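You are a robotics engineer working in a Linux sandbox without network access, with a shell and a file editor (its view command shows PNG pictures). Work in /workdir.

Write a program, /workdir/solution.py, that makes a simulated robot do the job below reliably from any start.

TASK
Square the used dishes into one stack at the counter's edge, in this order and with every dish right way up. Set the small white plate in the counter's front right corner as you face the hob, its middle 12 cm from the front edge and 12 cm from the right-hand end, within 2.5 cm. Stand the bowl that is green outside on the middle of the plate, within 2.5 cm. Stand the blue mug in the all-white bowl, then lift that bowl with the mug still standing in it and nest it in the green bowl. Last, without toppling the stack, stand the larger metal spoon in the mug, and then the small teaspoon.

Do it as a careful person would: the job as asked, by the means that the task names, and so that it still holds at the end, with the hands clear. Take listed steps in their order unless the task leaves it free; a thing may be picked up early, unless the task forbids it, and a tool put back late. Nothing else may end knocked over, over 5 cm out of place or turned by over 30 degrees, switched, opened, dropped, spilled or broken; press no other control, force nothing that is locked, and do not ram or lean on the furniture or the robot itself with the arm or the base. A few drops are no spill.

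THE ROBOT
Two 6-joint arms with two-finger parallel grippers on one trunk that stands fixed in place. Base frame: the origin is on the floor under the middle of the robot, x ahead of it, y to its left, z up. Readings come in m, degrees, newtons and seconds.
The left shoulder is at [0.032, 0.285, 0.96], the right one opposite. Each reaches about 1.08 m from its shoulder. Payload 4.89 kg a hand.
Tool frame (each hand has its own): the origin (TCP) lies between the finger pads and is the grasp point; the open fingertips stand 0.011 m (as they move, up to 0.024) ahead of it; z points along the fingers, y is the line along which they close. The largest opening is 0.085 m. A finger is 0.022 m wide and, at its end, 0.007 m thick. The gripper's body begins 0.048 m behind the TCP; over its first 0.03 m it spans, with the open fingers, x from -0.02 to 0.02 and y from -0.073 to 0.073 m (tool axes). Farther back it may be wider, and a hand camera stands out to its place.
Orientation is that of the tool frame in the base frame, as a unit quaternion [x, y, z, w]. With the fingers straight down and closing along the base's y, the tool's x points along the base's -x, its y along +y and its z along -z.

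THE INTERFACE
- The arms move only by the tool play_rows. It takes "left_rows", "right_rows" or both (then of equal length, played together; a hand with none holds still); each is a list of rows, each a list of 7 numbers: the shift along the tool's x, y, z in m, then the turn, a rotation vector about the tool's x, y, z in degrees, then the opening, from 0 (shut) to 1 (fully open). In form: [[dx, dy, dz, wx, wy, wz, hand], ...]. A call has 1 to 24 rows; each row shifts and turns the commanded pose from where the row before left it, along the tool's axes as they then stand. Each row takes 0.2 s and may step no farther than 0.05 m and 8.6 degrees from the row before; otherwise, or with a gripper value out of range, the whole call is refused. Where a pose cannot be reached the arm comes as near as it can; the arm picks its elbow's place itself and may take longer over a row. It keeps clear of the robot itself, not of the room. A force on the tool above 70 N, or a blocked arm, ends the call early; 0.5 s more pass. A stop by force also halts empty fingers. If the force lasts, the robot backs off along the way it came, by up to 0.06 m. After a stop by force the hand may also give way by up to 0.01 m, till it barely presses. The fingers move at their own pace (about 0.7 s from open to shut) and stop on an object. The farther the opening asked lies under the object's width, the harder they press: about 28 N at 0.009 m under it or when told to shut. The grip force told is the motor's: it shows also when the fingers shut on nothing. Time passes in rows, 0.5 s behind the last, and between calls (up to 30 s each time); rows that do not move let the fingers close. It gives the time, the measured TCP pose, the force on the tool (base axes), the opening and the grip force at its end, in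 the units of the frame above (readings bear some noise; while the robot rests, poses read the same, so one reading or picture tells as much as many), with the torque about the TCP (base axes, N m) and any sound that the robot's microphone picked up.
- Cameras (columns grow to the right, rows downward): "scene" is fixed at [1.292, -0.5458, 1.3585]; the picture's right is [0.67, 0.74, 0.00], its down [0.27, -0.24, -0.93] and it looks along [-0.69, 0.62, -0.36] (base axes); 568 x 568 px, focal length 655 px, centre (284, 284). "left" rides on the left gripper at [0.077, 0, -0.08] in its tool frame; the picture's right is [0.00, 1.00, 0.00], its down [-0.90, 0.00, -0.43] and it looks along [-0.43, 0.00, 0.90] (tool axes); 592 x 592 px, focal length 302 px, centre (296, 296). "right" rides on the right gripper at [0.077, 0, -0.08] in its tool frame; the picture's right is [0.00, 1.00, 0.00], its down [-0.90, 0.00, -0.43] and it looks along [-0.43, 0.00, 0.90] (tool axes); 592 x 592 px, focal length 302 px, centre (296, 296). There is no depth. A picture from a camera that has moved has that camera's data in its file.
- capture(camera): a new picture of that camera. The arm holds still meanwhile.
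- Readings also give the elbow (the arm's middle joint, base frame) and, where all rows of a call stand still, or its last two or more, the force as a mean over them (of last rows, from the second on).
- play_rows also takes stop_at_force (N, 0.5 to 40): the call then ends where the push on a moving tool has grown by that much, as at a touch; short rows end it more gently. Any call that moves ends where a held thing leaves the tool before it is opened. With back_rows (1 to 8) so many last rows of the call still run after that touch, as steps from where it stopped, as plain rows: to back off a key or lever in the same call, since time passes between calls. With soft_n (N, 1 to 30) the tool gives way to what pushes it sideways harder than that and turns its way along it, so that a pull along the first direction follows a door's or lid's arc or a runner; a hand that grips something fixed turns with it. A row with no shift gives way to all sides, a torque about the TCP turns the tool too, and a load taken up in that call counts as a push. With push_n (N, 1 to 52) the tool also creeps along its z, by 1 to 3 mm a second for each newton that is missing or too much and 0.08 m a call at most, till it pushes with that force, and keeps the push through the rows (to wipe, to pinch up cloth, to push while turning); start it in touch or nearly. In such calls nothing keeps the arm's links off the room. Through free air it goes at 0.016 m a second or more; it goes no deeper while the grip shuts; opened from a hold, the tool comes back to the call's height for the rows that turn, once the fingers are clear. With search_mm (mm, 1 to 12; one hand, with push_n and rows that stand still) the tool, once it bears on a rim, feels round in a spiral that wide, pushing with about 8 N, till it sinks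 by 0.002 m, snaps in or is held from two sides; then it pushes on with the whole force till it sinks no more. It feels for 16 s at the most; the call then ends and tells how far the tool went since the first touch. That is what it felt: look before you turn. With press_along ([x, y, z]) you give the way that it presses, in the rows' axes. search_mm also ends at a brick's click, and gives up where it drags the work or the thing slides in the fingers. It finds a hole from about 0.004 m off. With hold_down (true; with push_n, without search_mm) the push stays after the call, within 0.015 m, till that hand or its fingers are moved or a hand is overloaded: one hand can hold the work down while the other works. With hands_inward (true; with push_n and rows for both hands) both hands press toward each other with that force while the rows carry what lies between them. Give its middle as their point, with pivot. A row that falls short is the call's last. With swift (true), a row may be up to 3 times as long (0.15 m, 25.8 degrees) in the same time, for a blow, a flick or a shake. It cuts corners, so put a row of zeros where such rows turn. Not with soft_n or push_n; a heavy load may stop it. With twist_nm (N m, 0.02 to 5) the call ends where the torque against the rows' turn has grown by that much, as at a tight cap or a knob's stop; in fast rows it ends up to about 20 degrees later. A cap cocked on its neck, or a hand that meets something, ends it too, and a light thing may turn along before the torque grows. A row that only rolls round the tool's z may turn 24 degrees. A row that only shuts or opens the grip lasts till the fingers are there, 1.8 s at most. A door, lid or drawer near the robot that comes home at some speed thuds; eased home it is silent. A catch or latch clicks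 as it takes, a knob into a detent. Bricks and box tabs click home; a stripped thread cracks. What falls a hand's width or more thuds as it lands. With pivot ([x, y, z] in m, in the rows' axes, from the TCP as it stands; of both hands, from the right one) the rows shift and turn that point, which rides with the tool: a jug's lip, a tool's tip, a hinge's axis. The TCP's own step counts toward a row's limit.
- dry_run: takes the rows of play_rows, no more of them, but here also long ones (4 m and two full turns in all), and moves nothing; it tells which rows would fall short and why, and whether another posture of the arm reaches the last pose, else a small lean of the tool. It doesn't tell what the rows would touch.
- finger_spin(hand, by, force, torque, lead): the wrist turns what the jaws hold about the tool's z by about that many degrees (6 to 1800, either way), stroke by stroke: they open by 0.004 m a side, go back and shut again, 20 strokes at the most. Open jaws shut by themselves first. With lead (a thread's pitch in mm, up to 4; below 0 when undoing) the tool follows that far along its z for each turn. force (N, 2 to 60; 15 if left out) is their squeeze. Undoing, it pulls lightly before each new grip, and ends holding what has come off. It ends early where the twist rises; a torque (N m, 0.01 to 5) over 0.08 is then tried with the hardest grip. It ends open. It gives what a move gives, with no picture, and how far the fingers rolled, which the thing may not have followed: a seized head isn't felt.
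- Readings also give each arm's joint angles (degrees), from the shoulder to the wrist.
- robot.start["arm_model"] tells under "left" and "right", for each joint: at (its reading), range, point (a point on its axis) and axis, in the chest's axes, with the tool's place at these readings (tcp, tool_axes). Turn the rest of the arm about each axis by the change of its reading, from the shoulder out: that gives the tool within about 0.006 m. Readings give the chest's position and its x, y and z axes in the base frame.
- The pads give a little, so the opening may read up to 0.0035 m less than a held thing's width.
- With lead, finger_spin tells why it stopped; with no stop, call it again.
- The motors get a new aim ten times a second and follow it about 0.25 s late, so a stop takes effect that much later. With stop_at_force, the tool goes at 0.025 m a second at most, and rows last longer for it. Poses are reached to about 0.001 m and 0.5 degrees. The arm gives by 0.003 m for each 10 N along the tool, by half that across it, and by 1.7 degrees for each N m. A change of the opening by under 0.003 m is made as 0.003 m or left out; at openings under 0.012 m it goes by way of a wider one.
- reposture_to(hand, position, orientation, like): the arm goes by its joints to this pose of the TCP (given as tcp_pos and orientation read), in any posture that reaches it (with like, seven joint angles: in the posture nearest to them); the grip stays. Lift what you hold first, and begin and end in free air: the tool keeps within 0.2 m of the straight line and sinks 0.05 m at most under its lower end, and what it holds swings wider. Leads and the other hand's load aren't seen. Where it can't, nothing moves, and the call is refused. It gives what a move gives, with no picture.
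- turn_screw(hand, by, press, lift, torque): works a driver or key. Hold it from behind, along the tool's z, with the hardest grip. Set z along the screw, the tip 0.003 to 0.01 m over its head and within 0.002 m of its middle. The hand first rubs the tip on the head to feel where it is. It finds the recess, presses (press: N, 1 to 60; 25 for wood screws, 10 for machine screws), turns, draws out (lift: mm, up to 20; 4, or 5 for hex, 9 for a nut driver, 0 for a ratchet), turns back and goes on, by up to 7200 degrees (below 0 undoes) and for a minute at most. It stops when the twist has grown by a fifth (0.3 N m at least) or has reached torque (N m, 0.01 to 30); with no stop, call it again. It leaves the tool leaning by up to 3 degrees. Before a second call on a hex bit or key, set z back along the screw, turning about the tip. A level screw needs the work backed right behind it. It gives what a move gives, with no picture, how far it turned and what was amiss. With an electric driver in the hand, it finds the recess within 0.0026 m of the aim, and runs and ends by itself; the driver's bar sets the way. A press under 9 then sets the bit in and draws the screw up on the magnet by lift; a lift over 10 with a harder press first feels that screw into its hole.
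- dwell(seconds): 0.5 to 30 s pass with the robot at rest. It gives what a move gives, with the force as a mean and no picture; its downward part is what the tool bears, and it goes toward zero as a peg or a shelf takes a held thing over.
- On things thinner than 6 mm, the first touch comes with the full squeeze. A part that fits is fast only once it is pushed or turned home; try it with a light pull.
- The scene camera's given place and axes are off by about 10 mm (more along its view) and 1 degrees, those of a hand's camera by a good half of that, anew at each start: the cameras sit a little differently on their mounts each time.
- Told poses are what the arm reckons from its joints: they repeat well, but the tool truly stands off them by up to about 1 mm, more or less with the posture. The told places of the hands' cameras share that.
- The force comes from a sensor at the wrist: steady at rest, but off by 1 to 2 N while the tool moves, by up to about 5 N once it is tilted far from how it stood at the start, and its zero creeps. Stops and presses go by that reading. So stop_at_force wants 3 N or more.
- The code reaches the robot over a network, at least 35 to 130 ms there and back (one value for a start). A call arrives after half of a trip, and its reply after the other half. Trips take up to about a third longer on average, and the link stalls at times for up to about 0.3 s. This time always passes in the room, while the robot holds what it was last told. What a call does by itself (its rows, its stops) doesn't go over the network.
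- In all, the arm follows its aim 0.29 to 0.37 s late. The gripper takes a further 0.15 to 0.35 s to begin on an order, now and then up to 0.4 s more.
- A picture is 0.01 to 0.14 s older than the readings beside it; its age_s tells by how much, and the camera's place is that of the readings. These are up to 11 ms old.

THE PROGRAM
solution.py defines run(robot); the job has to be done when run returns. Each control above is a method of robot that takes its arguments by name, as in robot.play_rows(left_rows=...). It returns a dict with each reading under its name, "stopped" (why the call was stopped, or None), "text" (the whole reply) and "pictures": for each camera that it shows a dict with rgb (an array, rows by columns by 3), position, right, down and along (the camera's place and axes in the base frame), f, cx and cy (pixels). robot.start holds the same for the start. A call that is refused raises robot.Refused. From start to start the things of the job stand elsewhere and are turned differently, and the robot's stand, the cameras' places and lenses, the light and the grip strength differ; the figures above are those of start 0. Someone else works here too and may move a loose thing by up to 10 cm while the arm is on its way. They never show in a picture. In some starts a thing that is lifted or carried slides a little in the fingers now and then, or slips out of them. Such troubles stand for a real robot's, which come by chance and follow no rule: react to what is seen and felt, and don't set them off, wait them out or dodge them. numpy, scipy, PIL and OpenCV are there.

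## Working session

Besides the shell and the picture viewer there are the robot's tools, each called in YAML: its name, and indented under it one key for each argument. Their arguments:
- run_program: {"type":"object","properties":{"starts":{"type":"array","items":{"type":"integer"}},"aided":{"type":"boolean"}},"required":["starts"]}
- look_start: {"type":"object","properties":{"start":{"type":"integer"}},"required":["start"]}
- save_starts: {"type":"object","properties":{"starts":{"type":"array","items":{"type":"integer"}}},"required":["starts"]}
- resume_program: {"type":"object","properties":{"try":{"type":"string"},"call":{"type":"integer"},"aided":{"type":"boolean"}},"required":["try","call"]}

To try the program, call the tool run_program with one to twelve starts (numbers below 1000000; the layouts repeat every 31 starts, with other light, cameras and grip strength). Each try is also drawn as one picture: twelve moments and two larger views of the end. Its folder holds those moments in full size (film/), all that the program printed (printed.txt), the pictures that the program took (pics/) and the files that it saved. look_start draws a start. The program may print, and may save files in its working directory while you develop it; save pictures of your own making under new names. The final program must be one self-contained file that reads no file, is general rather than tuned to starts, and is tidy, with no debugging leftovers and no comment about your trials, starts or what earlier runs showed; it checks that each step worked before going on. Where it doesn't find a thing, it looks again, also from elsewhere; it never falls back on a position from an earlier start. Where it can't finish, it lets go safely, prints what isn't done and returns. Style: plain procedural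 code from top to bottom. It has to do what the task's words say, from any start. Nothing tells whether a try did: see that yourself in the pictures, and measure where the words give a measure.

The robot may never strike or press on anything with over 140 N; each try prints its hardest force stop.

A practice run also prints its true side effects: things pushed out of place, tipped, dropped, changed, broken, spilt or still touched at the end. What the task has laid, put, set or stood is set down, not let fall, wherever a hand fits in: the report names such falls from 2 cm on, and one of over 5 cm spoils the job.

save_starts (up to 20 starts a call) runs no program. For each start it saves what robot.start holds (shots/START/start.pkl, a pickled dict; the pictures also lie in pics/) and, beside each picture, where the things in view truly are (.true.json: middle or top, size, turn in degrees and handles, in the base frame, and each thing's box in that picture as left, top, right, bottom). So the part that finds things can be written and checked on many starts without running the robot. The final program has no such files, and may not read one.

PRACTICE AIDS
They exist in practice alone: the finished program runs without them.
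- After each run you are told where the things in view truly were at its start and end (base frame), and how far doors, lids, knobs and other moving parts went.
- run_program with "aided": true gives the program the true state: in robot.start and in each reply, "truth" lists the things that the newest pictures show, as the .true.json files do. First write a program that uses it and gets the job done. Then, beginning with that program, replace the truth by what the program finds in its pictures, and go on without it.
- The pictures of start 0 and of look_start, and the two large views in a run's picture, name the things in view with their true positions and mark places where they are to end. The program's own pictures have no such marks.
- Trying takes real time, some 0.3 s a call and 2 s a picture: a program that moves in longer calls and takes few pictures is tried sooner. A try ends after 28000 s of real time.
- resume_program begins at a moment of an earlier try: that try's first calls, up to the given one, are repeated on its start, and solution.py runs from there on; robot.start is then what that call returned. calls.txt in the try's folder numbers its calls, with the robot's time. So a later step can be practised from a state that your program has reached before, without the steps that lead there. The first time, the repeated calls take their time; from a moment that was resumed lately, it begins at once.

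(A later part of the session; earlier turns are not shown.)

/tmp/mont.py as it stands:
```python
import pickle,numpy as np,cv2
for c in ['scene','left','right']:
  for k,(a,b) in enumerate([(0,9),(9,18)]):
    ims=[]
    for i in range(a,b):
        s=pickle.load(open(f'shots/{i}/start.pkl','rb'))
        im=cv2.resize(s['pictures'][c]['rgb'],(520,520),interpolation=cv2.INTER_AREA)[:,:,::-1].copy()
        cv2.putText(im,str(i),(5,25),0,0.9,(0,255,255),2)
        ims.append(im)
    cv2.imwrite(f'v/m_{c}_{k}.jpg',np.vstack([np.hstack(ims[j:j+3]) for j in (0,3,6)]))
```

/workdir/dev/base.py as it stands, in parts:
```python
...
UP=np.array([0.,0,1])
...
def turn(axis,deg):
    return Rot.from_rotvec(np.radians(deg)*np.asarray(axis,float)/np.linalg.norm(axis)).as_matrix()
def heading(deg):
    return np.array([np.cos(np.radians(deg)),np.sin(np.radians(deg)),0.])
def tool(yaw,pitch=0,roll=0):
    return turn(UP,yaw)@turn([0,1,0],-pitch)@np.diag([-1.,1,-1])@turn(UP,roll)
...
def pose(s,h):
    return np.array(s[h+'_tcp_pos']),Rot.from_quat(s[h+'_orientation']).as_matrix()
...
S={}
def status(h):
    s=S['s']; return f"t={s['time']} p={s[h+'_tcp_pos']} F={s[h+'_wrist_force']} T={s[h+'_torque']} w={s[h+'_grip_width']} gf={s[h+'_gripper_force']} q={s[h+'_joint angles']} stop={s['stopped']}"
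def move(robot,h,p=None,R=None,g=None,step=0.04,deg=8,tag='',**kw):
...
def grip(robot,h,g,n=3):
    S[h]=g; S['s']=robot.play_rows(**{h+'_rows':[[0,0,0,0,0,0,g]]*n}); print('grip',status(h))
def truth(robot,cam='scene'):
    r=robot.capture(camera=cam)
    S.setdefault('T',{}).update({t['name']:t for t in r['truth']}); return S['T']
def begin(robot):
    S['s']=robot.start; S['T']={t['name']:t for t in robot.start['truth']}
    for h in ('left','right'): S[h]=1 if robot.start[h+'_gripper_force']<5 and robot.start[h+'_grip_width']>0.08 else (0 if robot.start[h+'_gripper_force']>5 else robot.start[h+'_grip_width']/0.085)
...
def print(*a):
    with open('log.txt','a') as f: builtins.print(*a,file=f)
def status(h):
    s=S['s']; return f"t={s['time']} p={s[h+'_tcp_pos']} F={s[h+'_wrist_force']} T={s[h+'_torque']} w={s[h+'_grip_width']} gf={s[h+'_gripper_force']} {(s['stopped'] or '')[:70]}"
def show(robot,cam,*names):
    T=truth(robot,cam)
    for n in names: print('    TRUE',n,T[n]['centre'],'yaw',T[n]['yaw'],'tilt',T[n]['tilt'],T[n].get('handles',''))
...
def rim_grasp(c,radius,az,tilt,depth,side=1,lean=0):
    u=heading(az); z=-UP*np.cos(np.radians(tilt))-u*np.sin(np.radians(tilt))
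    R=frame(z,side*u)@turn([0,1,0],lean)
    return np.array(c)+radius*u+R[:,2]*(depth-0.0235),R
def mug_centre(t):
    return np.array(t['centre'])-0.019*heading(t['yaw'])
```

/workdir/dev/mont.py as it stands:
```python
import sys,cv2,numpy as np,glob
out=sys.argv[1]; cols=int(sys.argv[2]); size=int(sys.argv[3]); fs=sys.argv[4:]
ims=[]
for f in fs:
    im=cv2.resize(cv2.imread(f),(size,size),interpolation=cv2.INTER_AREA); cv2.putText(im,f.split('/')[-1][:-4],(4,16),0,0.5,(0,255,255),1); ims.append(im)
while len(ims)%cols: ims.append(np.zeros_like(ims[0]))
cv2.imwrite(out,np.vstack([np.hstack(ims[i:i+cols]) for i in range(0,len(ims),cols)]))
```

```bash
cd /workdir; d=$(ls -d runs/* | tail -1); echo $d; grep -v '^ \(left\|right\)' $d/log.txt | cut -c1-190; tail -4 $d/calls.txt; python3 dev/mont.py v/a.jpg 3 592 $(ls $d/pics/*.png | tail -n 6)
```

```text
runs/006_start4
in right err [0.  0.9 0. ] 0.3 t=65.3 p=[0.8202, -0.2474, 1.0035] F=[0.2, 0.0, 0.7] T=[0.01, 0.02, 0.02] w=0.03 gf=0.1 
grip t=67.2 p=[0.8205, -0.2477, 1.0039] F=[0.8, 0.0, 1.0] T=[-0.05, -0.2, 0.0] w=0.0065 gf=36.6 
    TRUE mug [0.874, -0.256, 0.958] yaw -8.0 tilt 0 [[0.927, -0.264, 0.965]]
lift right err [ 0.1  0.1 -0.6] 0.6 t=69.9 p=[0.8203, -0.2482, 1.0929] F=[0.1, 0.1, -3.0] T=[0.0, 0.11, -0.01] w=0.0065 gf=36.5 
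    TRUE mug [0.873, -0.256, 1.045] yaw -8.0 tilt 2 [[0.926, -0.264, 1.052]]
carry right err [ 1.9 -0.  -1.4] 0.0 t=78.9 p=[0.4928, 0.1827, 1.0921] F=[0.9, -0.4, -2.6] T=[0.1, 0.21, 0.0] w=0.006 gf=36.4 
down right err [-0.5 -0.6 20.6] 0.2 t=82.4 p=[0.4904, 0.1821, 1.0241] F=[-0.8, -0.1, -2.3] T=[0.07, 0.23, 0.01] w=0.006 gf=36.4 stopped in row 8 (right hand): the force on the tool changed b
    TRUE mug [0.543, 0.175, 0.972] yaw -4.0 tilt 2 [[0.597, 0.171, 0.979]]
    TRUE cereal bowl [0.529, 0.177, 0.946] yaw -176.0 tilt 3 
carry right err [ 0.2  0.1 -1.4] 0.5 t=84.7 p=[0.4852, 0.1837, 1.0921] F=[0.4, 0.2, -3.0] T=[-0.01, 0.18, -0.01] w=0.006 gf=36.7 
down right err [ 0.7  0.3 22.2] 0.4 t=88.2 p=[0.4857, 0.1839, 1.0257] F=[1.1, -0.5, -1.8] T=[0.09, 0.09, 0.01] w=0.006 gf=36.7 stopped in row 8 (right hand): the force on the tool changed by
    TRUE mug [0.539, 0.177, 0.974] yaw -2.0 tilt 1 [[0.593, 0.175, 0.98]]
    TRUE cereal bowl [0.53, 0.177, 0.944] yaw -176.0 tilt 0 
carry right err [ 0.2 -0.8 -0.4] 0.0 t=90.5 p=[0.4793, 0.1838, 1.0931] F=[0.1, -0.3, -3.1] T=[0.07, 0.11, -0.01] w=0.006 gf=36.4 
down right err [ 0.9  0.3 26.9] 0.4 t=93.7 p=[0.48, 0.1849, 1.0304] F=[1.3, 0.2, -1.8] T=[-0.02, -0.04, 0.01] w=0.006 gf=36.2 stopped in row 6 (right hand): the force on the tool changed by 
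    TRUE mug [0.533, 0.178, 0.978] yaw -2.0 tilt 1 [[0.587, 0.176, 0.985]]
    TRUE cereal bowl [0.53, 0.177, 0.944] yaw -176.0 tilt 0 
down right err [ 1.  -0.5 19.4] 0.2 t=97.9 p=[0.488, 0.1828, 1.0229] F=[0.5, 0.5, -1.8] T=[-0.07, -0.05, 0.02] w=0.006 gf=36.0 stopped in row 8 (right hand): the force on the tool changed by
grip t=99.6 p=[0.4872, 0.1829, 1.0231] F=[0.3, -0.3, -0.2] T=[0.04, 0.01, 0.0] w=0.03 gf=0.0 
    TRUE mug [0.542, 0.176, 0.971] yaw -2.0 tilt 1 [[0.595, 0.174, 0.978]]
    TRUE cereal bowl [0.53, 0.177, 0.944] yaw -176.0 tilt 0 
    TRUE mug [0.542, 0.176, 0.971] yaw -2.0 tilt 1 [[0.595, 0.174, 0.978]]
    TRUE cereal bowl [0.53, 0.177, 0.944] yaw -176.0 tilt 0 
65 99.7 s capture
66 101.2 s play_rows
67 101.3 s capture
68 101.4 s capture
```

View /workdir/v/a.jpg

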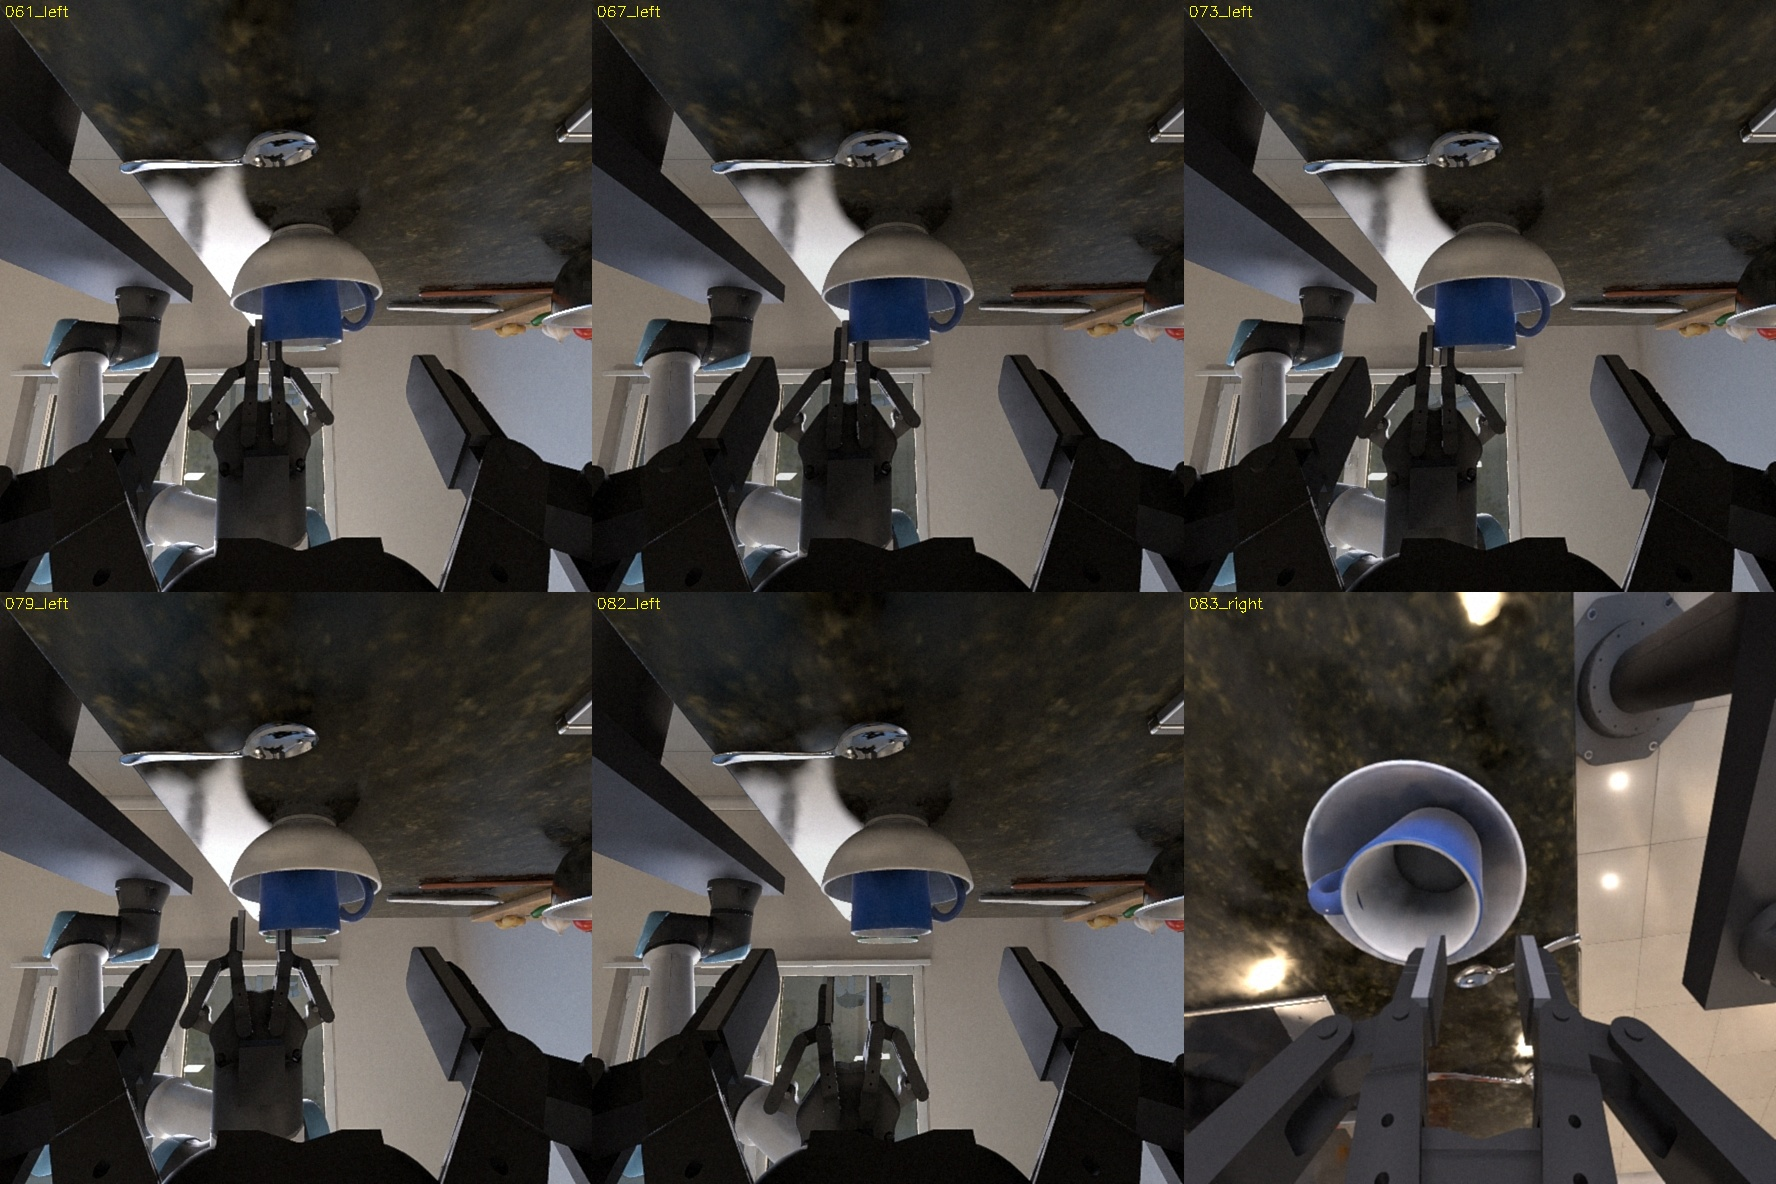

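```bash
cd /workdir; cat >> dev/base.py <<'E'
def both(robot,d,g=None,step=0.02,tag='',**kw):
    n=int(max(1,np.ceil(np.linalg.norm(d)/step)))
    rows={}
    for h in ('left','right'):
        if g is not None: S[h]=g
        R=pose(S['s'],h)[1]
        rows[h]=[[*map(float,R.T@np.array(d)/n),0,0,0,S[h]]]*n
    for i in range(0,n,24):
        S['s']=robot.play_rows(left_rows=rows['left'][i:i+24],right_rows=rows['right'][i:i+24],**kw)
        if S['s']['stopped']: break
    print(tag,'L',status('left')); print(tag,'R',status('right'))
E
cat > dev/e4.py <<'E'
def run(robot):
    begin(robot)
    T=truth(robot,'scene'); top=0.91
    move(robot,'left',[0.5,0.45,1.12],tool(-80,20),1)
    h='right'
    c=np.array(T['cereal bowl']['centre']); c[2]=top+0.068
    p,R=rim_grasp(c,0.0725,-95,20,0.015,side=-1)
    move(robot,h,p-0.09*R[:,2],R,0.3)
    move(robot,h,p-0.03*R[:,2],R,0.3)
    move(robot,h,p,R,step=0.02,stop_at_force=6,tag='in')
    grip(robot,h,0); show(robot,'scene','mug','cereal bowl')
    move(robot,h,p+0.03*UP,step=0.005,tag='lift'); show(robot,'scene','mug','cereal bowl')
    S['s']=robot.dwell(seconds=5); print(status(h)); show(robot,'scene','mug','cereal bowl')
    move(robot,h,p,step=0.005,tag='down'); grip(robot,h,0.3); show(robot,'scene','mug','cereal bowl')
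    move(robot,h,p-0.03*R[:,2],R,0.3)
    c=np.array(T['cereal bowl']['centre']); c[2]=top+0.068
    p,R=rim_grasp(c,0.0725,-90,22,0.013,side=-1)
    move(robot,h,p-0.03*R[:,2],R,0.3)
    pl,Rl=rim_grasp(c,0.0725,90,22,0.013,side=-1)
    move(robot,'left',pl-0.09*Rl[:,2],Rl,0.3,tag='pre')
    move(robot,'left',pl-0.03*Rl[:,2],Rl,0.3,tag='pre')
    move(robot,'left',pl,Rl,step=0.02,stop_at_force=6,tag='in')
    move(robot,h,p,R,step=0.02,stop_at_force=6,tag='in')
    both(robot,[0,0,0],0,tag='shut');  show(robot,'scene','mug','cereal bowl')
    both(robot,[0,0,0.09],step=0.01,tag='lift');  show(robot,'scene','mug','cereal bowl')
    d=(np.array(T['scrap bowl']['centre'])-c)*[1,1,0]
    both(robot,d,tag='carry');  show(robot,'scene','mug','cereal bowl')
    both(robot,[0,0,-0.04],tag='lower');  show(robot,'scene','mug','cereal bowl')
    both(robot,[0,0,-0.05],step=0.003,stop_at_force=4,tag='down');  show(robot,'scene','mug','cereal bowl','scrap bowl')
    both(robot,[0,0,0],0.25,tag='open');  show(robot,'scene','mug','cereal bowl','scrap bowl')
    for h in ('left','right'):
        p,R=pose(S['s'],h); move(robot,h,p-0.07*R[:,2],step=0.02,tag='out')
    show(robot,'scene','mug','cereal bowl','scrap bowl','side plate')
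    robot.capture(camera='right')
E
cat dev/base.py dev/e4.py > solution.py
```

```text
(no output)
```

resume_program:
  try: "runs/006_start4"
  call: 68
  aided: true

```text
start 4: the program ran to its end; ended at 153 s after 37 calls; force stops 0; side effects: none; picture: runs/007_start4/film.png
truly, at the start (base frame, m): side plate middle [0.497, -0.073, 0.92], turned -6.0 degrees; counter front strip top [0.535, 0.7, 0.91], turned -90.0 degrees; scrap bowl middle [0.7, 0.14, 0.944], turned -90.0 degrees; mug middle [0.875, -0.257, 0.957], turned -9.0 degrees; cereal bowl middle [0.527, 0.177, 0.944], turned -175.0 degrees; spoon middle [0.51, 0.485, 0.919], turned 178.0 degrees; teaspoon middle [0.466, 0.306, 0.917], turned 13.0 degrees
truly, at the end (base frame, m): side plate middle [0.521, -0.281, 0.92], turned -7.0 degrees; counter front strip top [0.535, 0.7, 0.91], turned -90.0 degrees; scrap bowl middle [0.523, -0.278, 0.95], turned -90.0 degrees; mug middle [0.54, 0.139, 0.971], turned -10.0 degrees; cereal bowl middle [0.529, 0.142, 0.944], turned -175.0 degrees; spoon middle [0.51, 0.485, 0.919], turned 178.0 degrees; teaspoon middle [0.466, 0.306, 0.917], turned 13.0 degrees; front right knob middle [0.71, 0.4, 0.93], turned to 0.0 degrees (shut 0.0, open 240.0); top utensil unit drawer middle [0.655, 0.203, 0.789], slid to 0.0 (shut 0.0, open 0.475); back right knob middle [0.71, 0.51, 0.93], turned to 0.0 degrees (shut 0.0, open 240.0); spoon rest middle [0.815, -0.115, 0.924], turned 3.0 degrees; onion slice middle [0.872, 0.156, 0.937], turned -158.0 degrees; onion slice middle [0.887, 0.197, 0.943], turned 141.0 degrees; onion slice middle [0.887, 0.174, 0.933], turned -168.0 degrees; onion slice middle [0.902, 0.218,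 0.945], turned 111.0 degrees; onion slice middle [0.894, 0.121, 0.938], turned -128.0 degrees
truly, parts that move: front right knob turns from 0 (shut) to 240 (open) degrees: 0 at the start, 0 to 0 on the way, 0 at the end; back right knob turns from 0 (shut) to 240 (open) degrees: 0 at the start, 0 to 0 on the way, 0 at the end; oven temperature dial turns from 0 (shut) to 260 (open) degrees: 0 at the start, 0 to 0 on the way, 0 at the end; top utensil unit drawer slides from 0 (shut) to 475 (open) mm: 0 at the start, 0 to 0 on the way, 0 at the end; warming knob turns from 0 (shut) to 240 (open) degrees: 0 at the start, 0 to 0 on the way, 0 at the end; second utensil unit drawer slides from 0 (shut) to 475 (open) mm: 0 at the start, 0 to 0 on the way, 0 at the end
```

```bash
cd /workdir; d=$(ls -d runs/* | tail -1); echo $d; grep -v '^ \(left\|right\)' $d/log.txt | cut -c1-190; tail -1 $d/calls.txt; python3 dev/mont.py v/a.jpg 3 592 $(ls $d/pics/*.png | tail -n 12 | sed -n '1p;5p;7p;9p;11p;12p')
```

```text
runs/007_start4
in right err [-0.  -0.1  0.1] 0.2 t=109.6 p=[0.5224, 0.1018, 0.9861] F=[0.5, -1.0, 0.4] T=[0.12, -0.01, 0.05] w=0.026 gf=0.2 
grip t=111.3 p=[0.5224, 0.1016, 0.9858] F=[0.1, -1.9, 0.1] T=[-0.18, 0.02, 0.03] w=0.0053 gf=35.8 
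    TRUE mug [0.54, 0.174, 0.971] yaw -7.0 tilt 2 [[0.594, 0.166, 0.978]]
    TRUE cereal bowl [0.529, 0.177, 0.944] yaw -174.0 tilt 0 
lift right err [-0.5 -0.1 -0.5] 0.6 t=113.5 p=[0.5219, 0.1018, 1.0155] F=[0.4, -1.3, -6.7] T=[-0.28, 0.04, -0.02] w=0.0055 gf=35.6 
    TRUE mug [0.54, 0.174, 1.001] yaw -7.0 tilt 2 [[0.593, 0.167, 1.008]]
    TRUE cereal bowl [0.529, 0.177, 0.974] yaw -174.0 tilt 1 
t=119.2 p=[0.522, 0.1017, 1.0154] F=[0.1, -1.1, -6.7] T=[-0.3, -0.01, -0.02] w=0.0055 gf=35.5 
    TRUE mug [0.54, 0.174, 1.001] yaw -7.0 tilt 2 [[0.593, 0.167, 1.008]]
    TRUE cereal bowl [0.529, 0.177, 0.974] yaw -174.0 tilt 0 
down right err [-0.   0.3  0.7] 0.0 t=121.2 p=[0.5224, 0.1022, 0.9867] F=[0.1, -1.3, -6.0] T=[-0.31, 0.01, 0.02] w=0.0055 gf=35.4 
grip t=122.9 p=[0.5224, 0.1021, 0.9867] F=[0.2, -0.6, 0.2] T=[0.07, -0.04, 0.02] w=0.026 gf=0.0 
    TRUE mug [0.541, 0.174, 0.971] yaw -8.0 tilt 2 [[0.594, 0.167, 0.978]]
    TRUE cereal bowl [0.53, 0.177, 0.944] yaw -174.0 tilt 0 
pre left err [ 0.6 -0.   0. ] 0.4 t=133.1 p=[0.5306, 0.2871, 1.0712] F=[1.1, 0.6, -0.4] T=[-0.1, 0.14, -0.06] w=0.0253 gf=0.1 
pre left err [-0.6  0.1 -0.1] 0.4 t=134.2 p=[0.5294, 0.2648, 1.0155] F=[1.5, 0.7, -0.8] T=[-0.13, 0.22, -0.07] w=0.0253 gf=0.0 
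in left err [ 0.1  0.1 -0.1] 0.3 t=136.1 p=[0.5301, 0.2535, 0.9876] F=[1.3, 0.0, -0.6] T=[-0.04, 0.18, -0.05] w=0.0253 gf=0.0 
in right err [-0.5 -0.2  0.1] 0.3 t=138.1 p=[0.5295, 0.1004, 0.9878] F=[0.2, -1.1, 0.1] T=[0.13, -0.08, 0.02] w=0.026 gf=0.0 
shut L t=139.6 p=[0.5303, 0.2537, 0.9875] F=[2.2, 0.7, -1.1] T=[0.26, 0.19, 0.01] w=0.0055 gf=35.7 
shut R t=139.6 p=[0.5295, 0.1006, 0.9877] F=[-0.1, -0.3, 0.1] T=[-0.21, -0.12, 0.12] w=0.0053 gf=35.7 
    TRUE mug [0.541, 0.174, 0.971] yaw -8.0 tilt 2 [[0.594, 0.166, 0.978]]
    TRUE cereal bowl [0.53, 0.177, 0.944] yaw -174.0 tilt 0 
lift L t=142.2 p=[0.5303, 0.2537, 1.078] F=[1.7, -2.3, -5.2] T=[0.34, 0.19, 0.0] w=0.0055 gf=35.7 
lift R t=142.2 p=[0.5287, 0.1004, 1.0779] F=[-0.4, 1.0, -2.4] T=[-0.21, -0.08, 0.17] w=0.0053 gf=35.3 
    TRUE mug [0.541, 0.174, 1.061] yaw -8.0 tilt 2 [[0.594, 0.166, 1.068]]
    TRUE cereal bowl [0.529, 0.177, 1.034] yaw -174.0 tilt 0 
carry L t=143.4 p=[0.5292, 0.2207, 1.0777] F=[2.1, -20.8, -4.5] T=[0.18, 0.26, 0.06] w=0.0055 gf=35.8 
carry R t=143.4 p=[0.5276, 0.0669, 1.0776] F=[-0.9, 19.9, -2.0] T=[0.03, -0.15, 0.06] w=0.0053 gf=35.7 
    TRUE mug [0.54, 0.14, 1.061] yaw -8.0 tilt 2 [[0.593, 0.132, 1.068]]
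    TRUE cereal bowl [0.528, 0.143, 1.034] yaw -175.0 tilt 0 
lower L t=144.6 p=[0.5288, 0.2204, 1.0376] F=[1.7, -20.4, -3.7] T=[0.05, 0.15, 0.05] w=0.0055 gf=36.0 
lower R t=144.6 p=[0.527, 0.0663, 1.0378] F=[-0.6, 19.0, -2.1] T=[0.08, -0.09, 0.07] w=0.0053 gf=36.0 
    TRUE mug [0.539, 0.14, 1.021] yaw -8.0 tilt 2 [[0.592, 0.132, 1.028]]
    TRUE cereal bowl [0.528, 0.143, 0.994] yaw -174.0 tilt 0 
down L t=148.5 p=[0.5298, 0.2203, 0.9967] F=[0.5, -1.4, -5.5] T=[0.29, 0.03, 0.04] w=0.0055 gf=35.5 stopped in row 16 (right hand): the force on the tool changed by as mu
down R t=148.5 p=[0.5274, 0.0665, 0.9976] F=[-0.3, 0.5, -2.1] T=[-0.12, -0.05, 0.05] w=0.0053 gf=35.4 stopped in row 16 (right hand): the force on the tool changed by as mu
    TRUE mug [0.54, 0.14, 0.98] yaw -9.0 tilt 2 [[0.593, 0.132, 0.988]]
    TRUE cereal bowl [0.529, 0.143, 0.954] yaw -175.0 tilt 0 
    TRUE scrap bowl [0.523, -0.278, 0.95] yaw -90.0 tilt 0 
open L t=150.0 p=[0.5288, 0.2203, 0.9971] F=[1.0, 0.1, -1.1] T=[-0.09, 0.13, -0.05] w=0.0208 gf=0.1 
open R t=150.0 p=[0.5272, 0.0664, 0.9974] F=[0.0, -1.3, 0.3] T=[0.15, -0.06, 0.0] w=0.0208 gf=0.0 
    TRUE mug [0.54, 0.139, 0.971] yaw -10.0 tilt 1 [[0.593, 0.13, 0.978]]
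    TRUE cereal bowl [0.529, 0.142, 0.944] yaw -175.0 tilt 0 
    TRUE scrap bowl [0.523, -0.278, 0.95] yaw -90.0 tilt 0 
out left err [ 0.9 -0.  -0.5] 0.0 t=151.6 p=[0.5296, 0.248, 1.0609] F=[0.9, 0.3, -1.0] T=[-0.11, 0.12, -0.06] w=0.0208 gf=0.0 
out right err [-0.4  0.  -0.3] 0.2 t=153.1 p=[0.527, 0.0402, 1.0619] F=[0.1, -1.0, -0.3] T=[0.13, -0.05, -0.03] w=0.0208 gf=0.1 
    TRUE mug [0.54, 0.139, 0.971] yaw -10.0 tilt 1 [[0.593, 0.13, 0.978]]
    TRUE cereal bowl [0.529, 0.142, 0.944] yaw -175.0 tilt 0 
    TRUE scrap bowl [0.523, -0.278, 0.95] yaw -90.0 tilt 0 
    TRUE side plate [0.521, -0.281, 0.92] yaw -7.0 tilt 0 
105 153.3 s capture
```

View /workdir/v/a.jpg

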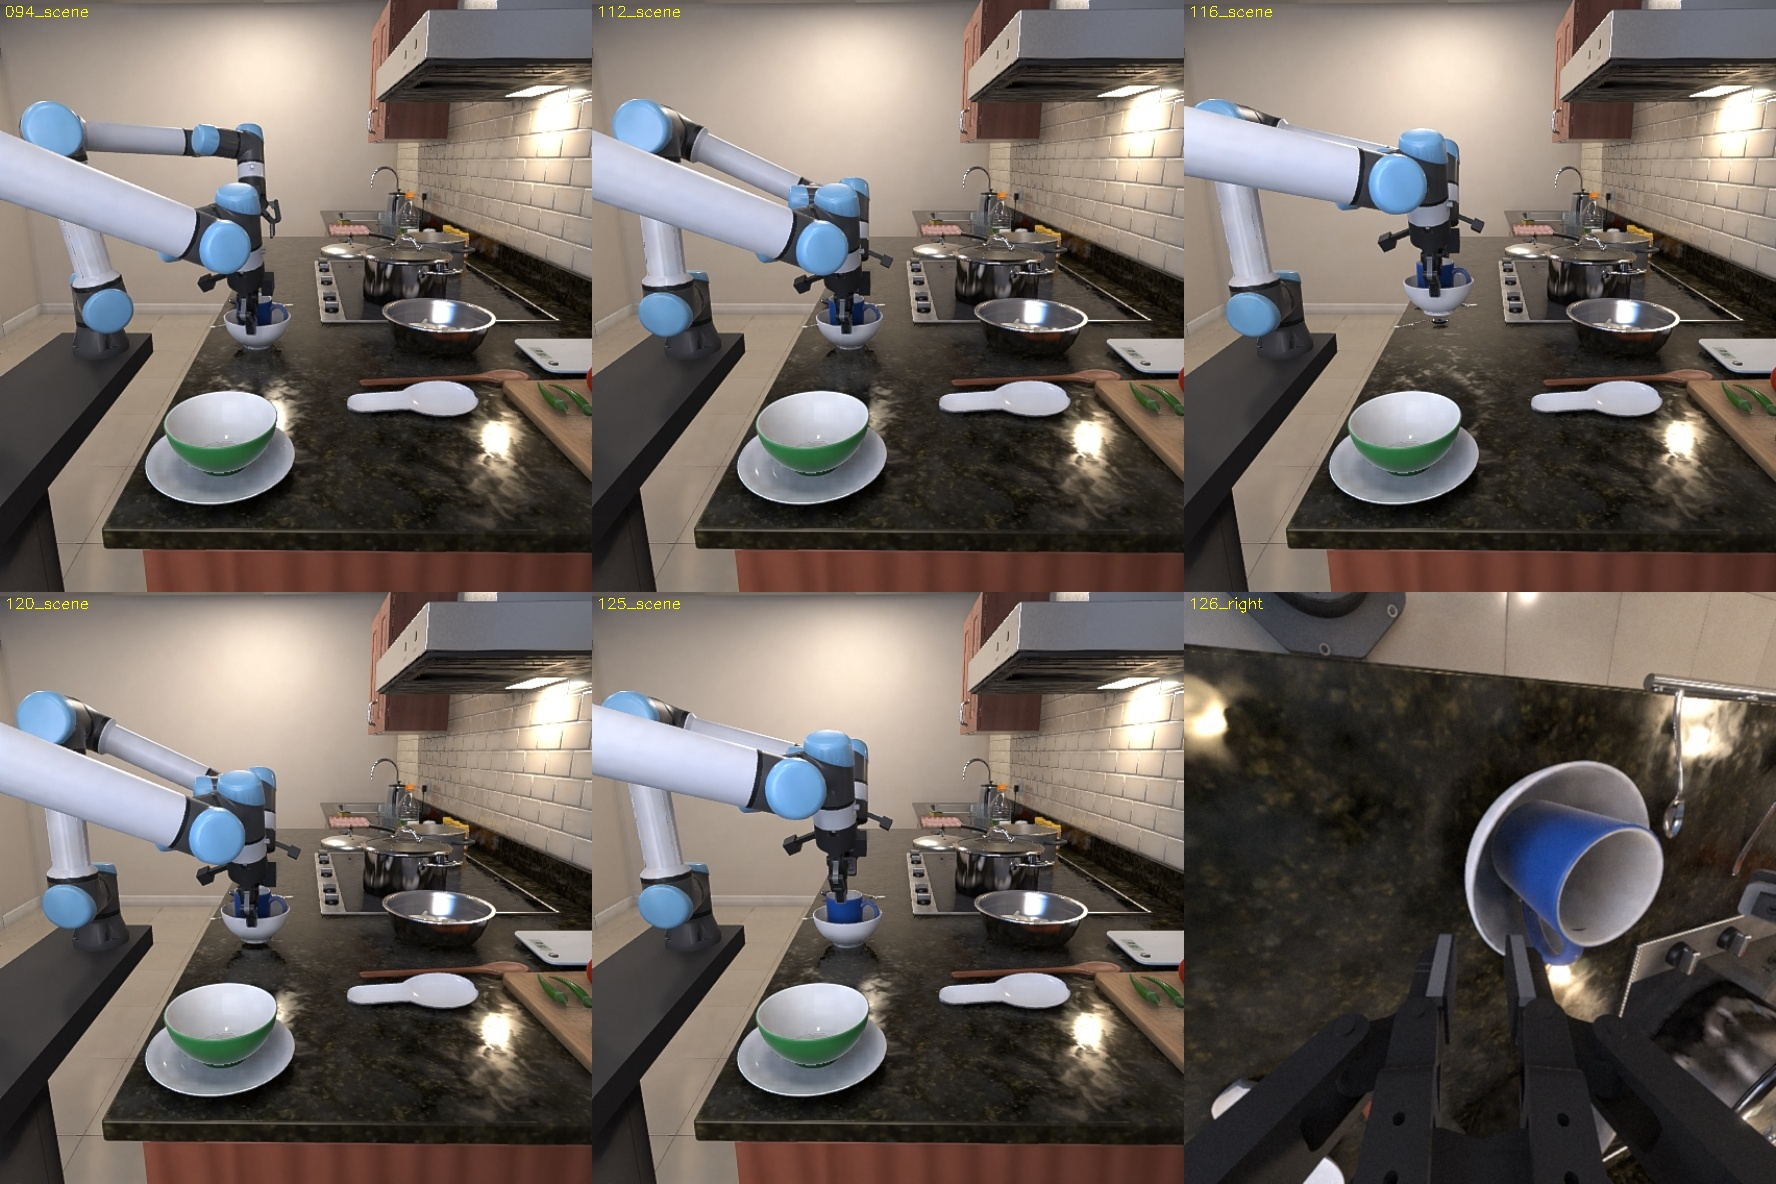

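```bash
cd /workdir; cat > dev/e5.py <<'E'
def run(robot):
    begin(robot)
    T=truth(robot,'scene'); top=0.91
    move(robot,'left',[0.5,0.45,1.12],tool(-80,20),1)
    T=truth(robot,'left')
    h='right'
    c=np.array(T['cereal bowl']['centre']); c[2]=top+0.068
    p,R=rim_grasp(c,0.0725,-95,20,0.015,side=-1)
    move(robot,h,p-0.03*R[:,2],R,0.3)
    move(robot,h,p,R,step=0.02,stop_at_force=6,tag='in')
    grip(robot,h,0)
    move(robot,h,p+0.09*UP,step=0.015,tag='lift')
    d=(np.array([0.523,-0.278,0])-c)*[1,1,0]
    move(robot,h,p+0.09*UP+d,step=0.02,tag='carry'); show(robot,'scene','mug','cereal bowl')
    move(robot,h,p+0.05*UP+d,step=0.02)
    move(robot,h,p+d,step=0.003,stop_at_force=6,tag='down'); show(robot,'scene','mug','cereal bowl','scrap bowl')
    grip(robot,h,0.2); show(robot,'scene','mug','cereal bowl','scrap bowl')
    p,R=pose(S['s'],h); move(robot,h,p-0.07*R[:,2],step=0.02,tag='out')
    show(robot,'scene','mug','cereal bowl','scrap bowl','side plate')
    move(robot,h,[0.52,-0.3,1.2],tool(0),1); robot.capture(camera='right')
    move(robot,h,[0.4,-0.48,1.22],tool(50,20),1)
    h='left'
    t=T['spoon']; c=np.array(t['centre'])
    move(robot,h,c+[0,-0.12,0.1],tool(90,30),1); robot.capture(camera='left')
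    move(robot,h,c+[0,-0.06,0.075],tool(90,55),1); robot.capture(camera='left')
    move(robot,h,c+[0,-0.06,0.15],tool(90,0),1)
    m=mug_centre(T['mug']); m[2]=T['mug']['foot_top_z'][1]
    for name,L,side in (('spoon',0.189,1),('teaspoon',0.14,-1)):
        t=T[name]; c=np.array(t['centre']); u=heading(t['yaw'])
        p=c-u*(L/2-0.022); p[2]=top+0.0237+0.0015; R=tool(t['yaw'])
        move(robot,h,p+0.1*UP,R,0.35,tag='above')
        move(robot,h,p+0.02*UP,R,0.35); robot.capture(camera='left')
        move(robot,h,p,R,step=0.01,stop_at_force=5,tag='in')
        grip(robot,h,0); show(robot,h,name)
        move(robot,h,p+0.08*UP,step=0.02,tag='lift'); show(robot,h,name)
        reach=L-0.022
        az=-60
        lean=turn(np.cross(UP,heading(az+side*50)),16)
        R=lean@tool(az,90,180)
        tip=m-0.088*UP
        p=tip+R[:,0]*reach-R[:,2]*0.017
        move(robot,h,[0.5,0.15,1.2],R,tag='turn'); print(S['s']['left_joint angles'])
        move(robot,h,p+0.11*UP,R,tag='over'); print(S['s']['left_joint angles']); show(robot,'right',name); show(robot,'scene',name)
        move(robot,h,p+0.02*UP,R,step=0.02,tag='into')
        move(robot,h,p-0.005*UP,R,step=0.004,stop_at_force=3,tag='down'); show(robot,'scene',name,'mug')
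        grip(robot,h,0.25)
        p,R=pose(S['s'],h); move(robot,h,p-0.06*R[:,2],step=0.02,tag='out'); show(robot,'right',name,'mug')
        move(robot,h,[0.5,0.15,1.2],tag='back')
    show(robot,'scene','mug','spoon','teaspoon')
    move(robot,'right',[0.52,-0.3,1.25],tool(0),1); robot.capture(camera='right')
E
cat dev/base.py dev/e5.py > solution.py
```

```text
(no output)
```

resume_program:
  try: "runs/007_start4"
  call: 105
  aided: true

```text
start 4: the program ran to its end; ended at 257 s after 69 calls; force stops 0; side effects: teaspoon was dropped, not set down; picture: runs/008_start4/film.png
truly, at the start (base frame, m): side plate middle [0.497, -0.073, 0.92], turned -6.0 degrees; counter front strip top [0.535, 0.7, 0.91], turned -90.0 degrees; scrap bowl middle [0.7, 0.14, 0.944], turned -90.0 degrees; mug middle [0.875, -0.257, 0.957], turned -9.0 degrees; cereal bowl middle [0.527, 0.177, 0.944], turned -175.0 degrees; spoon middle [0.51, 0.485, 0.919], turned 178.0 degrees; teaspoon middle [0.466, 0.306, 0.917], turned 13.0 degrees
truly, at the end (base frame, m): side plate middle [0.521, -0.281, 0.92], turned -7.0 degrees; counter front strip top [0.535, 0.7, 0.91], turned -90.0 degrees; scrap bowl middle [0.523, -0.278, 0.95], turned -90.0 degrees; mug middle [0.538, -0.281, 1.0], turned -18.0 degrees; cereal bowl middle [0.525, -0.277, 0.975], turned -178.0 degrees; spoon middle [0.509, 0.431, 0.92], turned -168.0 degrees; teaspoon middle [0.504, 0.054, 0.917], turned 104.0 degrees; front right knob middle [0.71, 0.4, 0.93], turned to 0.0 degrees (shut 0.0, open 240.0); top utensil unit drawer middle [0.655, 0.203, 0.789], slid to 0.0 (shut 0.0, open 0.475)
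truly, parts that move: front right knob turns from 0 (shut) to 240 (open) degrees: 0 at the start, 0 to 0 on the way, 0 at the end; back right knob turns from 0 (shut) to 240 (open) degrees: 0 at the start, 0 to 0 on the way, 0 at the end; warming knob turns from 0 (shut) to 240 (open) degrees: 0 at the start, 0 to 0 on the way, 0 at the end; oven temperature dial turns from 0 (shut) to 260 (open) degrees: 0 at the start, 0 to 0 on the way, 0 at the end; back left knob turns from 0 (shut) to 240 (open) degrees: 0 at the start, 0 to 0 on the way, 0 at the end; top utensil unit drawer slides from 0 (shut) to 475 (open) mm: 0 at the start, 0 to 0 on the way, 0 at the end; second utensil unit drawer slides from 0 (shut) to 475 (open) mm: 0 at the start, 0 to 0 on the way, 0 at the end
```

```bash
cd /workdir; d=$(ls -d runs/* | tail -1); echo $d; grep -v '^ \(left\|right\)' $d/log.txt | cut -c1-170; tail -1 $d/calls.txt; ls $d/pics/*.png | tail -n 25 | xargs -n1 basename | tr '\n' ' '
```

```text
runs/008_start4
in right err [-0.1 -0.2  0.2] 0.4 t=164.6 p=[0.5213, 0.0637, 0.9862] F=[0.0, -1.5, 0.2] T=[0.19, -0.05, 0.03] w=0.026 gf=0.0 
grip t=166.3 p=[0.5212, 0.0635, 0.986] F=[-0.7, -1.5, 0.1] T=[-0.17, -0.03, 0.04] w=0.0053 gf=35.5 
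lift right err [ 0.5 -0.5 -0.2] 0.5 t=168.5 p=[0.5219, 0.0634, 1.0758] F=[0.3, -0.6, -6.1] T=[-0.4, 0.03, 0.0] w=0.0055 gf=35.7 
carry right err [ 0.5 -0.8 -1.1] 0.0 t=173.5 p=[0.5169, -0.3539, 1.0749] F=[-0.2, -0.8, -6.2] T=[-0.37, -0.01, 0.0] w=0.0065 gf=35.7 
    TRUE mug [0.537, -0.283, 1.047] yaw -17.0 tilt 8 [[0.588, -0.297, 1.06]]
    TRUE cereal bowl [0.524, -0.281, 1.022] yaw -178.0 tilt 6 
down right err [ 0.7 -0.1 34.3] 0.2 t=176.8 p=[0.5171, -0.3532, 1.0203] F=[-0.2, -1.2, -4.2] T=[-0.28, -0.09, 0.02] w=0.0053 gf=35.7 stopped in row 8 (right hand): the fo
    TRUE mug [0.538, -0.281, 1.0] yaw -18.0 tilt 4 [[0.588, -0.297, 1.012]]
    TRUE cereal bowl [0.525, -0.277, 0.975] yaw -178.0 tilt 0 
    TRUE scrap bowl [0.523, -0.278, 0.95] yaw -90.0 tilt 0 
grip t=178.7 p=[0.5172, -0.3532, 1.0204] F=[0.2, -1.0, 0.0] T=[0.11, -0.05, 0.03] w=0.0168 gf=0.0 
    TRUE mug [0.538, -0.281, 1.0] yaw -18.0 tilt 4 [[0.588, -0.297, 1.012]]
    TRUE cereal bowl [0.525, -0.277, 0.975] yaw -178.0 tilt 0 
    TRUE scrap bowl [0.523, -0.278, 0.95] yaw -90.0 tilt 0 
out right err [-0.1 -0.1 -0.3] 0.4 t=180.3 p=[0.5146, -0.3775, 1.0857] F=[0.0, -1.3, 0.2] T=[0.15, -0.04, 0.0] w=0.0168 gf=0.0 
    TRUE mug [0.538, -0.281, 1.0] yaw -18.0 tilt 4 [[0.588, -0.297, 1.012]]
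    TRUE cereal bowl [0.525, -0.277, 0.975] yaw -178.0 tilt 0 
    TRUE scrap bowl [0.523, -0.278, 0.95] yaw -90.0 tilt 0 
    TRUE side plate [0.521, -0.281, 0.92] yaw -7.0 tilt 0 
above left err [ 0.1 -0.2  0.3] 0.1 t=196.8 p=[0.5826, 0.4823, 1.0355] F=[0.8, -0.7, -0.2] T=[0.08, 0.1, 0.0] w=0.0305 gf=0.1 
in left err [-0.1  0.1  0.5] 0.1 t=199.8 p=[0.5824, 0.4826, 0.9357] F=[1.0, -0.3, 0.9] T=[0.02, 0.15, 0.01] w=0.0305 gf=0.0 
grip t=201.7 p=[0.5825, 0.4826, 0.936] F=[1.1, -0.5, 1.7] T=[0.02, 0.11, 0.01] w=0.0112 gf=37.0 
    TRUE spoon [0.51, 0.485, 0.919] yaw 178.0 tilt 4 [[0.536, 0.484, 0.919]]
lift left err [-0.3 -0.3 -0.4] 0.1 t=203.4 p=[0.5822, 0.4822, 1.0148] F=[1.1, 0.1, -0.2] T=[-0.02, 0.15, -0.01] w=0.0 gf=27.6 stopped in row 4 (left hand): the held thing
    TRUE spoon [0.511, 0.431, 0.918] yaw -168.0 tilt 170 [[0.536, 0.437, 0.916]]
turn left err [-0.7  0.2  0. ] 0.2 t=206.8 p=[0.4993, 0.1502, 1.2] F=[0.4, 1.6, -3.0] T=[-0.49, -0.18, -0.18] w=0.0 gf=27.2 
[-13.2, -11.0, 0.0, 134.6, 179.9, 18.9, 160.3]
no path
over left err [-43.1 316.  -27.3] 1.2 t=208.1 p=[0.5141, 0.0475, 1.2102] F=[0.4, 1.6, -2.8] T=[-0.46, -0.15, -0.17] w=0.0 gf=27.4 
[4.8, -0.3, 0.0, 125.0, 195.3, 34.8, 175.5]
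    TRUE spoon [0.509, 0.431, 0.92] yaw -168.0 tilt 177 [[0.535, 0.436, 0.921]]
    TRUE spoon [0.509, 0.431, 0.92] yaw -168.0 tilt 177 [[0.535, 0.436, 0.921]]
no path
into left err [-38.8 290.7  56.6] 2.8 t=209.4 p=[0.5184, 0.0222, 1.2041] F=[-0.2, 1.6, -2.6] T=[-0.46, -0.15, -0.08] w=0.0 gf=27.2 
no path
down left err [-20.4 156.1  35.2] 7.8 t=220.5 p=[0.5368, -0.1124, 1.1577] F=[0.2, 1.6, -2.2] T=[-0.4, -0.12, -0.13] w=0.0 gf=27.3 
    TRUE spoon [0.509, 0.431, 0.92] yaw -168.0 tilt 177 [[0.535, 0.436, 0.921]]
    TRUE mug [0.538, -0.281, 1.0] yaw -18.0 tilt 4 [[0.588, -0.297, 1.012]]
grip t=222.9 p=[0.537, -0.1122, 1.1577] F=[0.0, 1.8, -2.1] T=[-0.39, -0.11, -0.11] w=0.0208 gf=0.2 
out left err [-0.9 -1.  -0.5] 0.9 t=224.2 p=[0.5104, -0.0613, 1.1729] F=[0.5, 1.3, -2.8] T=[-0.47, -0.14, -0.15] w=0.0208 gf=0.1 
    TRUE spoon [0.509, 0.431, 0.92] yaw -168.0 tilt 177 [[0.535, 0.436, 0.921]]
    TRUE mug [0.538, -0.281, 1.0] yaw -18.0 tilt 4 [[0.588, -0.297, 1.012]]
back left err [ 0.1 -0.5 -0.4] 0.4 t=226.2 p=[0.5001, 0.1495, 1.1996] F=[0.7, 1.9, -2.4] T=[-0.43, -0.11, -0.21] w=0.0208 gf=0.0 
above left err [-0.3  1.1  0.3] 0.4 t=230.5 p=[0.4189, 0.2963, 1.0355] F=[0.9, -0.3, 0.7] T=[0.04, 0.13, 0.01] w=0.03 gf=0.0 
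in left err [0.1 0.4 0.5] 0.4 t=233.5 p=[0.4193, 0.2956, 0.9357] F=[0.6, 0.2, 0.4] T=[-0.02, 0.09, 0.0] w=0.03 gf=0.1 
grip t=235.4 p=[0.4192, 0.2956, 0.9358] F=[1.1, -0.2, 0.8] T=[0.04, 0.18, 0.01] w=0.0085 gf=36.0 
    TRUE teaspoon [0.466, 0.306, 0.917] yaw 13.0 tilt 5 [[0.447, 0.302, 0.917]]
lift left err [-0.2 -0.4  0.1] 0.1 t=237.0 p=[0.419, 0.2948, 1.0153] F=[0.3, -0.3, -0.4] T=[0.05, 0.06, 0.0] w=0.0085 gf=36.7 
    TRUE teaspoon [0.466, 0.306, 0.997] yaw 13.0 tilt 5 [[0.447, 0.301, 0.997]]
turn left err [-0.2  0.8  0.5] 0.2 t=241.4 p=[0.4998, 0.1508, 1.2005] F=[-0.1, 1.3, -1.8] T=[-0.34, -0.11, -0.1] w=0.0 gf=29.5 stopped in row 16 (left hand): the held thi
[-12.9, -10.6, 0.0, 135.1, 184.8, 20.6, 139.6]
over left err [ 0.   0.6 -0.2] 0.3 t=244.7 p=[0.5002, -0.2908, 1.1902] F=[-0.1, 1.1, -2.3] T=[-0.38, -0.15, -0.11] w=0.0 gf=29.9 
[45.1, 31.3, 0.0, 87.5, 198.1, 76.6, 165.2]
    TRUE teaspoon [0.504, 0.054, 0.917] yaw 104.0 tilt 18 [[0.508, 0.035, 0.917]]
    TRUE teaspoon [0.504, 0.054, 0.917] yaw 104.0 tilt 18 [[0.508, 0.035, 0.917]]
into left err [ 0.7 -0.3  0.3] 0.2 t=246.6 p=[0.5009, -0.2917, 1.1007] F=[-0.5, 1.4, -2.0] T=[-0.36, -0.13, -0.06] w=0.0 gf=29.4 
down left err [ 0.3  0.7 -0. ] 0.2 t=248.8 p=[0.5005, -0.2907, 1.0754] F=[0.0, 1.8, -1.9] T=[-0.35, -0.13, -0.15] w=0.0 gf=29.9 
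    TRUE teaspoon [0.504, 0.054, 0.917] yaw 104.0 tilt 18 [[0.508, 0.035, 0.917]]
    TRUE mug [0.538, -0.281, 1.0] yaw -18.0 tilt 4 [[0.588, -0.297, 1.012]]
grip t=250.8 p=[0.5006, -0.2908, 1.0756] F=[0.0, 1.9, -1.8] T=[-0.34, -0.12, -0.15] w=0.0208 gf=0.0 
out left err [-0.5  0.1 -0.1] 0.2 t=252.1 p=[0.4697, -0.2401, 1.0861] F=[-0.1, 1.4, -3.1] T=[-0.48, -0.21, -0.1] w=0.0208 gf=0.1 
    TRUE teaspoon [0.504, 0.054, 0.917] yaw 104.0 tilt 18 [[0.508, 0.035, 0.917]]
    TRUE mug [0.538, -0.281, 1.0] yaw -18.0 tilt 4 [[0.588, -0.297, 1.012]]
back left err [-1.4  0.1  0.7] 0.4 t=255.1 p=[0.4986, 0.1501, 1.2007] F=[-0.1, 1.4, -2.9] T=[-0.46, -0.21, -0.09] w=0.0208 gf=0.1 
    TRUE mug [0.538, -0.281, 1.0] yaw -18.0 tilt 4 [[0.588, -0.297, 1.012]]
    TRUE spoon [0.509, 0.431, 0.92] yaw -168.0 tilt 177 [[0.535, 0.436, 0.921]]
    TRUE teaspoon [0.504, 0.054, 0.917] yaw 104.0 tilt 18 [[0.508, 0.035, 0.917]]
174 257.4 s capture
132_scene.png 136_left.png 143_scene.png 146_scene.png 148_scene.png 150_scene.png 152_right.png 156_left.png 158_left.png 162_left.png 166_left.png 168_left.png 171_right.png 172_scene.png 179_scene.png 182_right.png 186_left.png 190_left.png 192_left.png 195_right.png 196_scene.png 199_scene.png 202_right.png 204_scene.png 206_right.png 
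```

```bash
cd /workdir; d=runs/008_start4/pics; python3 dev/mont.py v/a.jpg 3 592 $d/156_left.png $d/158_left.png $d/162_left.png $d/166_left.png $d/190_left.png $d/192_left.png; grep -h "held thi" runs/008_start4/*.txt | head -3
```

```text
lift left err [-0.3 -0.3 -0.4] 0.1 t=203.4 p=[0.5822, 0.4822, 1.0148] F=[1.1, 0.1, -0.2] T=[-0.02, 0.15, -0.01] w=0.0 gf=27.6 stopped in row 4 (left hand): the held thing left the tool; the comman
turn left err [-0.2  0.8  0.5] 0.2 t=241.4 p=[0.4998, 0.1508, 1.2005] F=[-0.1, 1.3, -1.8] T=[-0.34, -0.11, -0.1] w=0.0 gf=29.5 stopped in row 16 (left hand): the held thing left the tool; the comma
```

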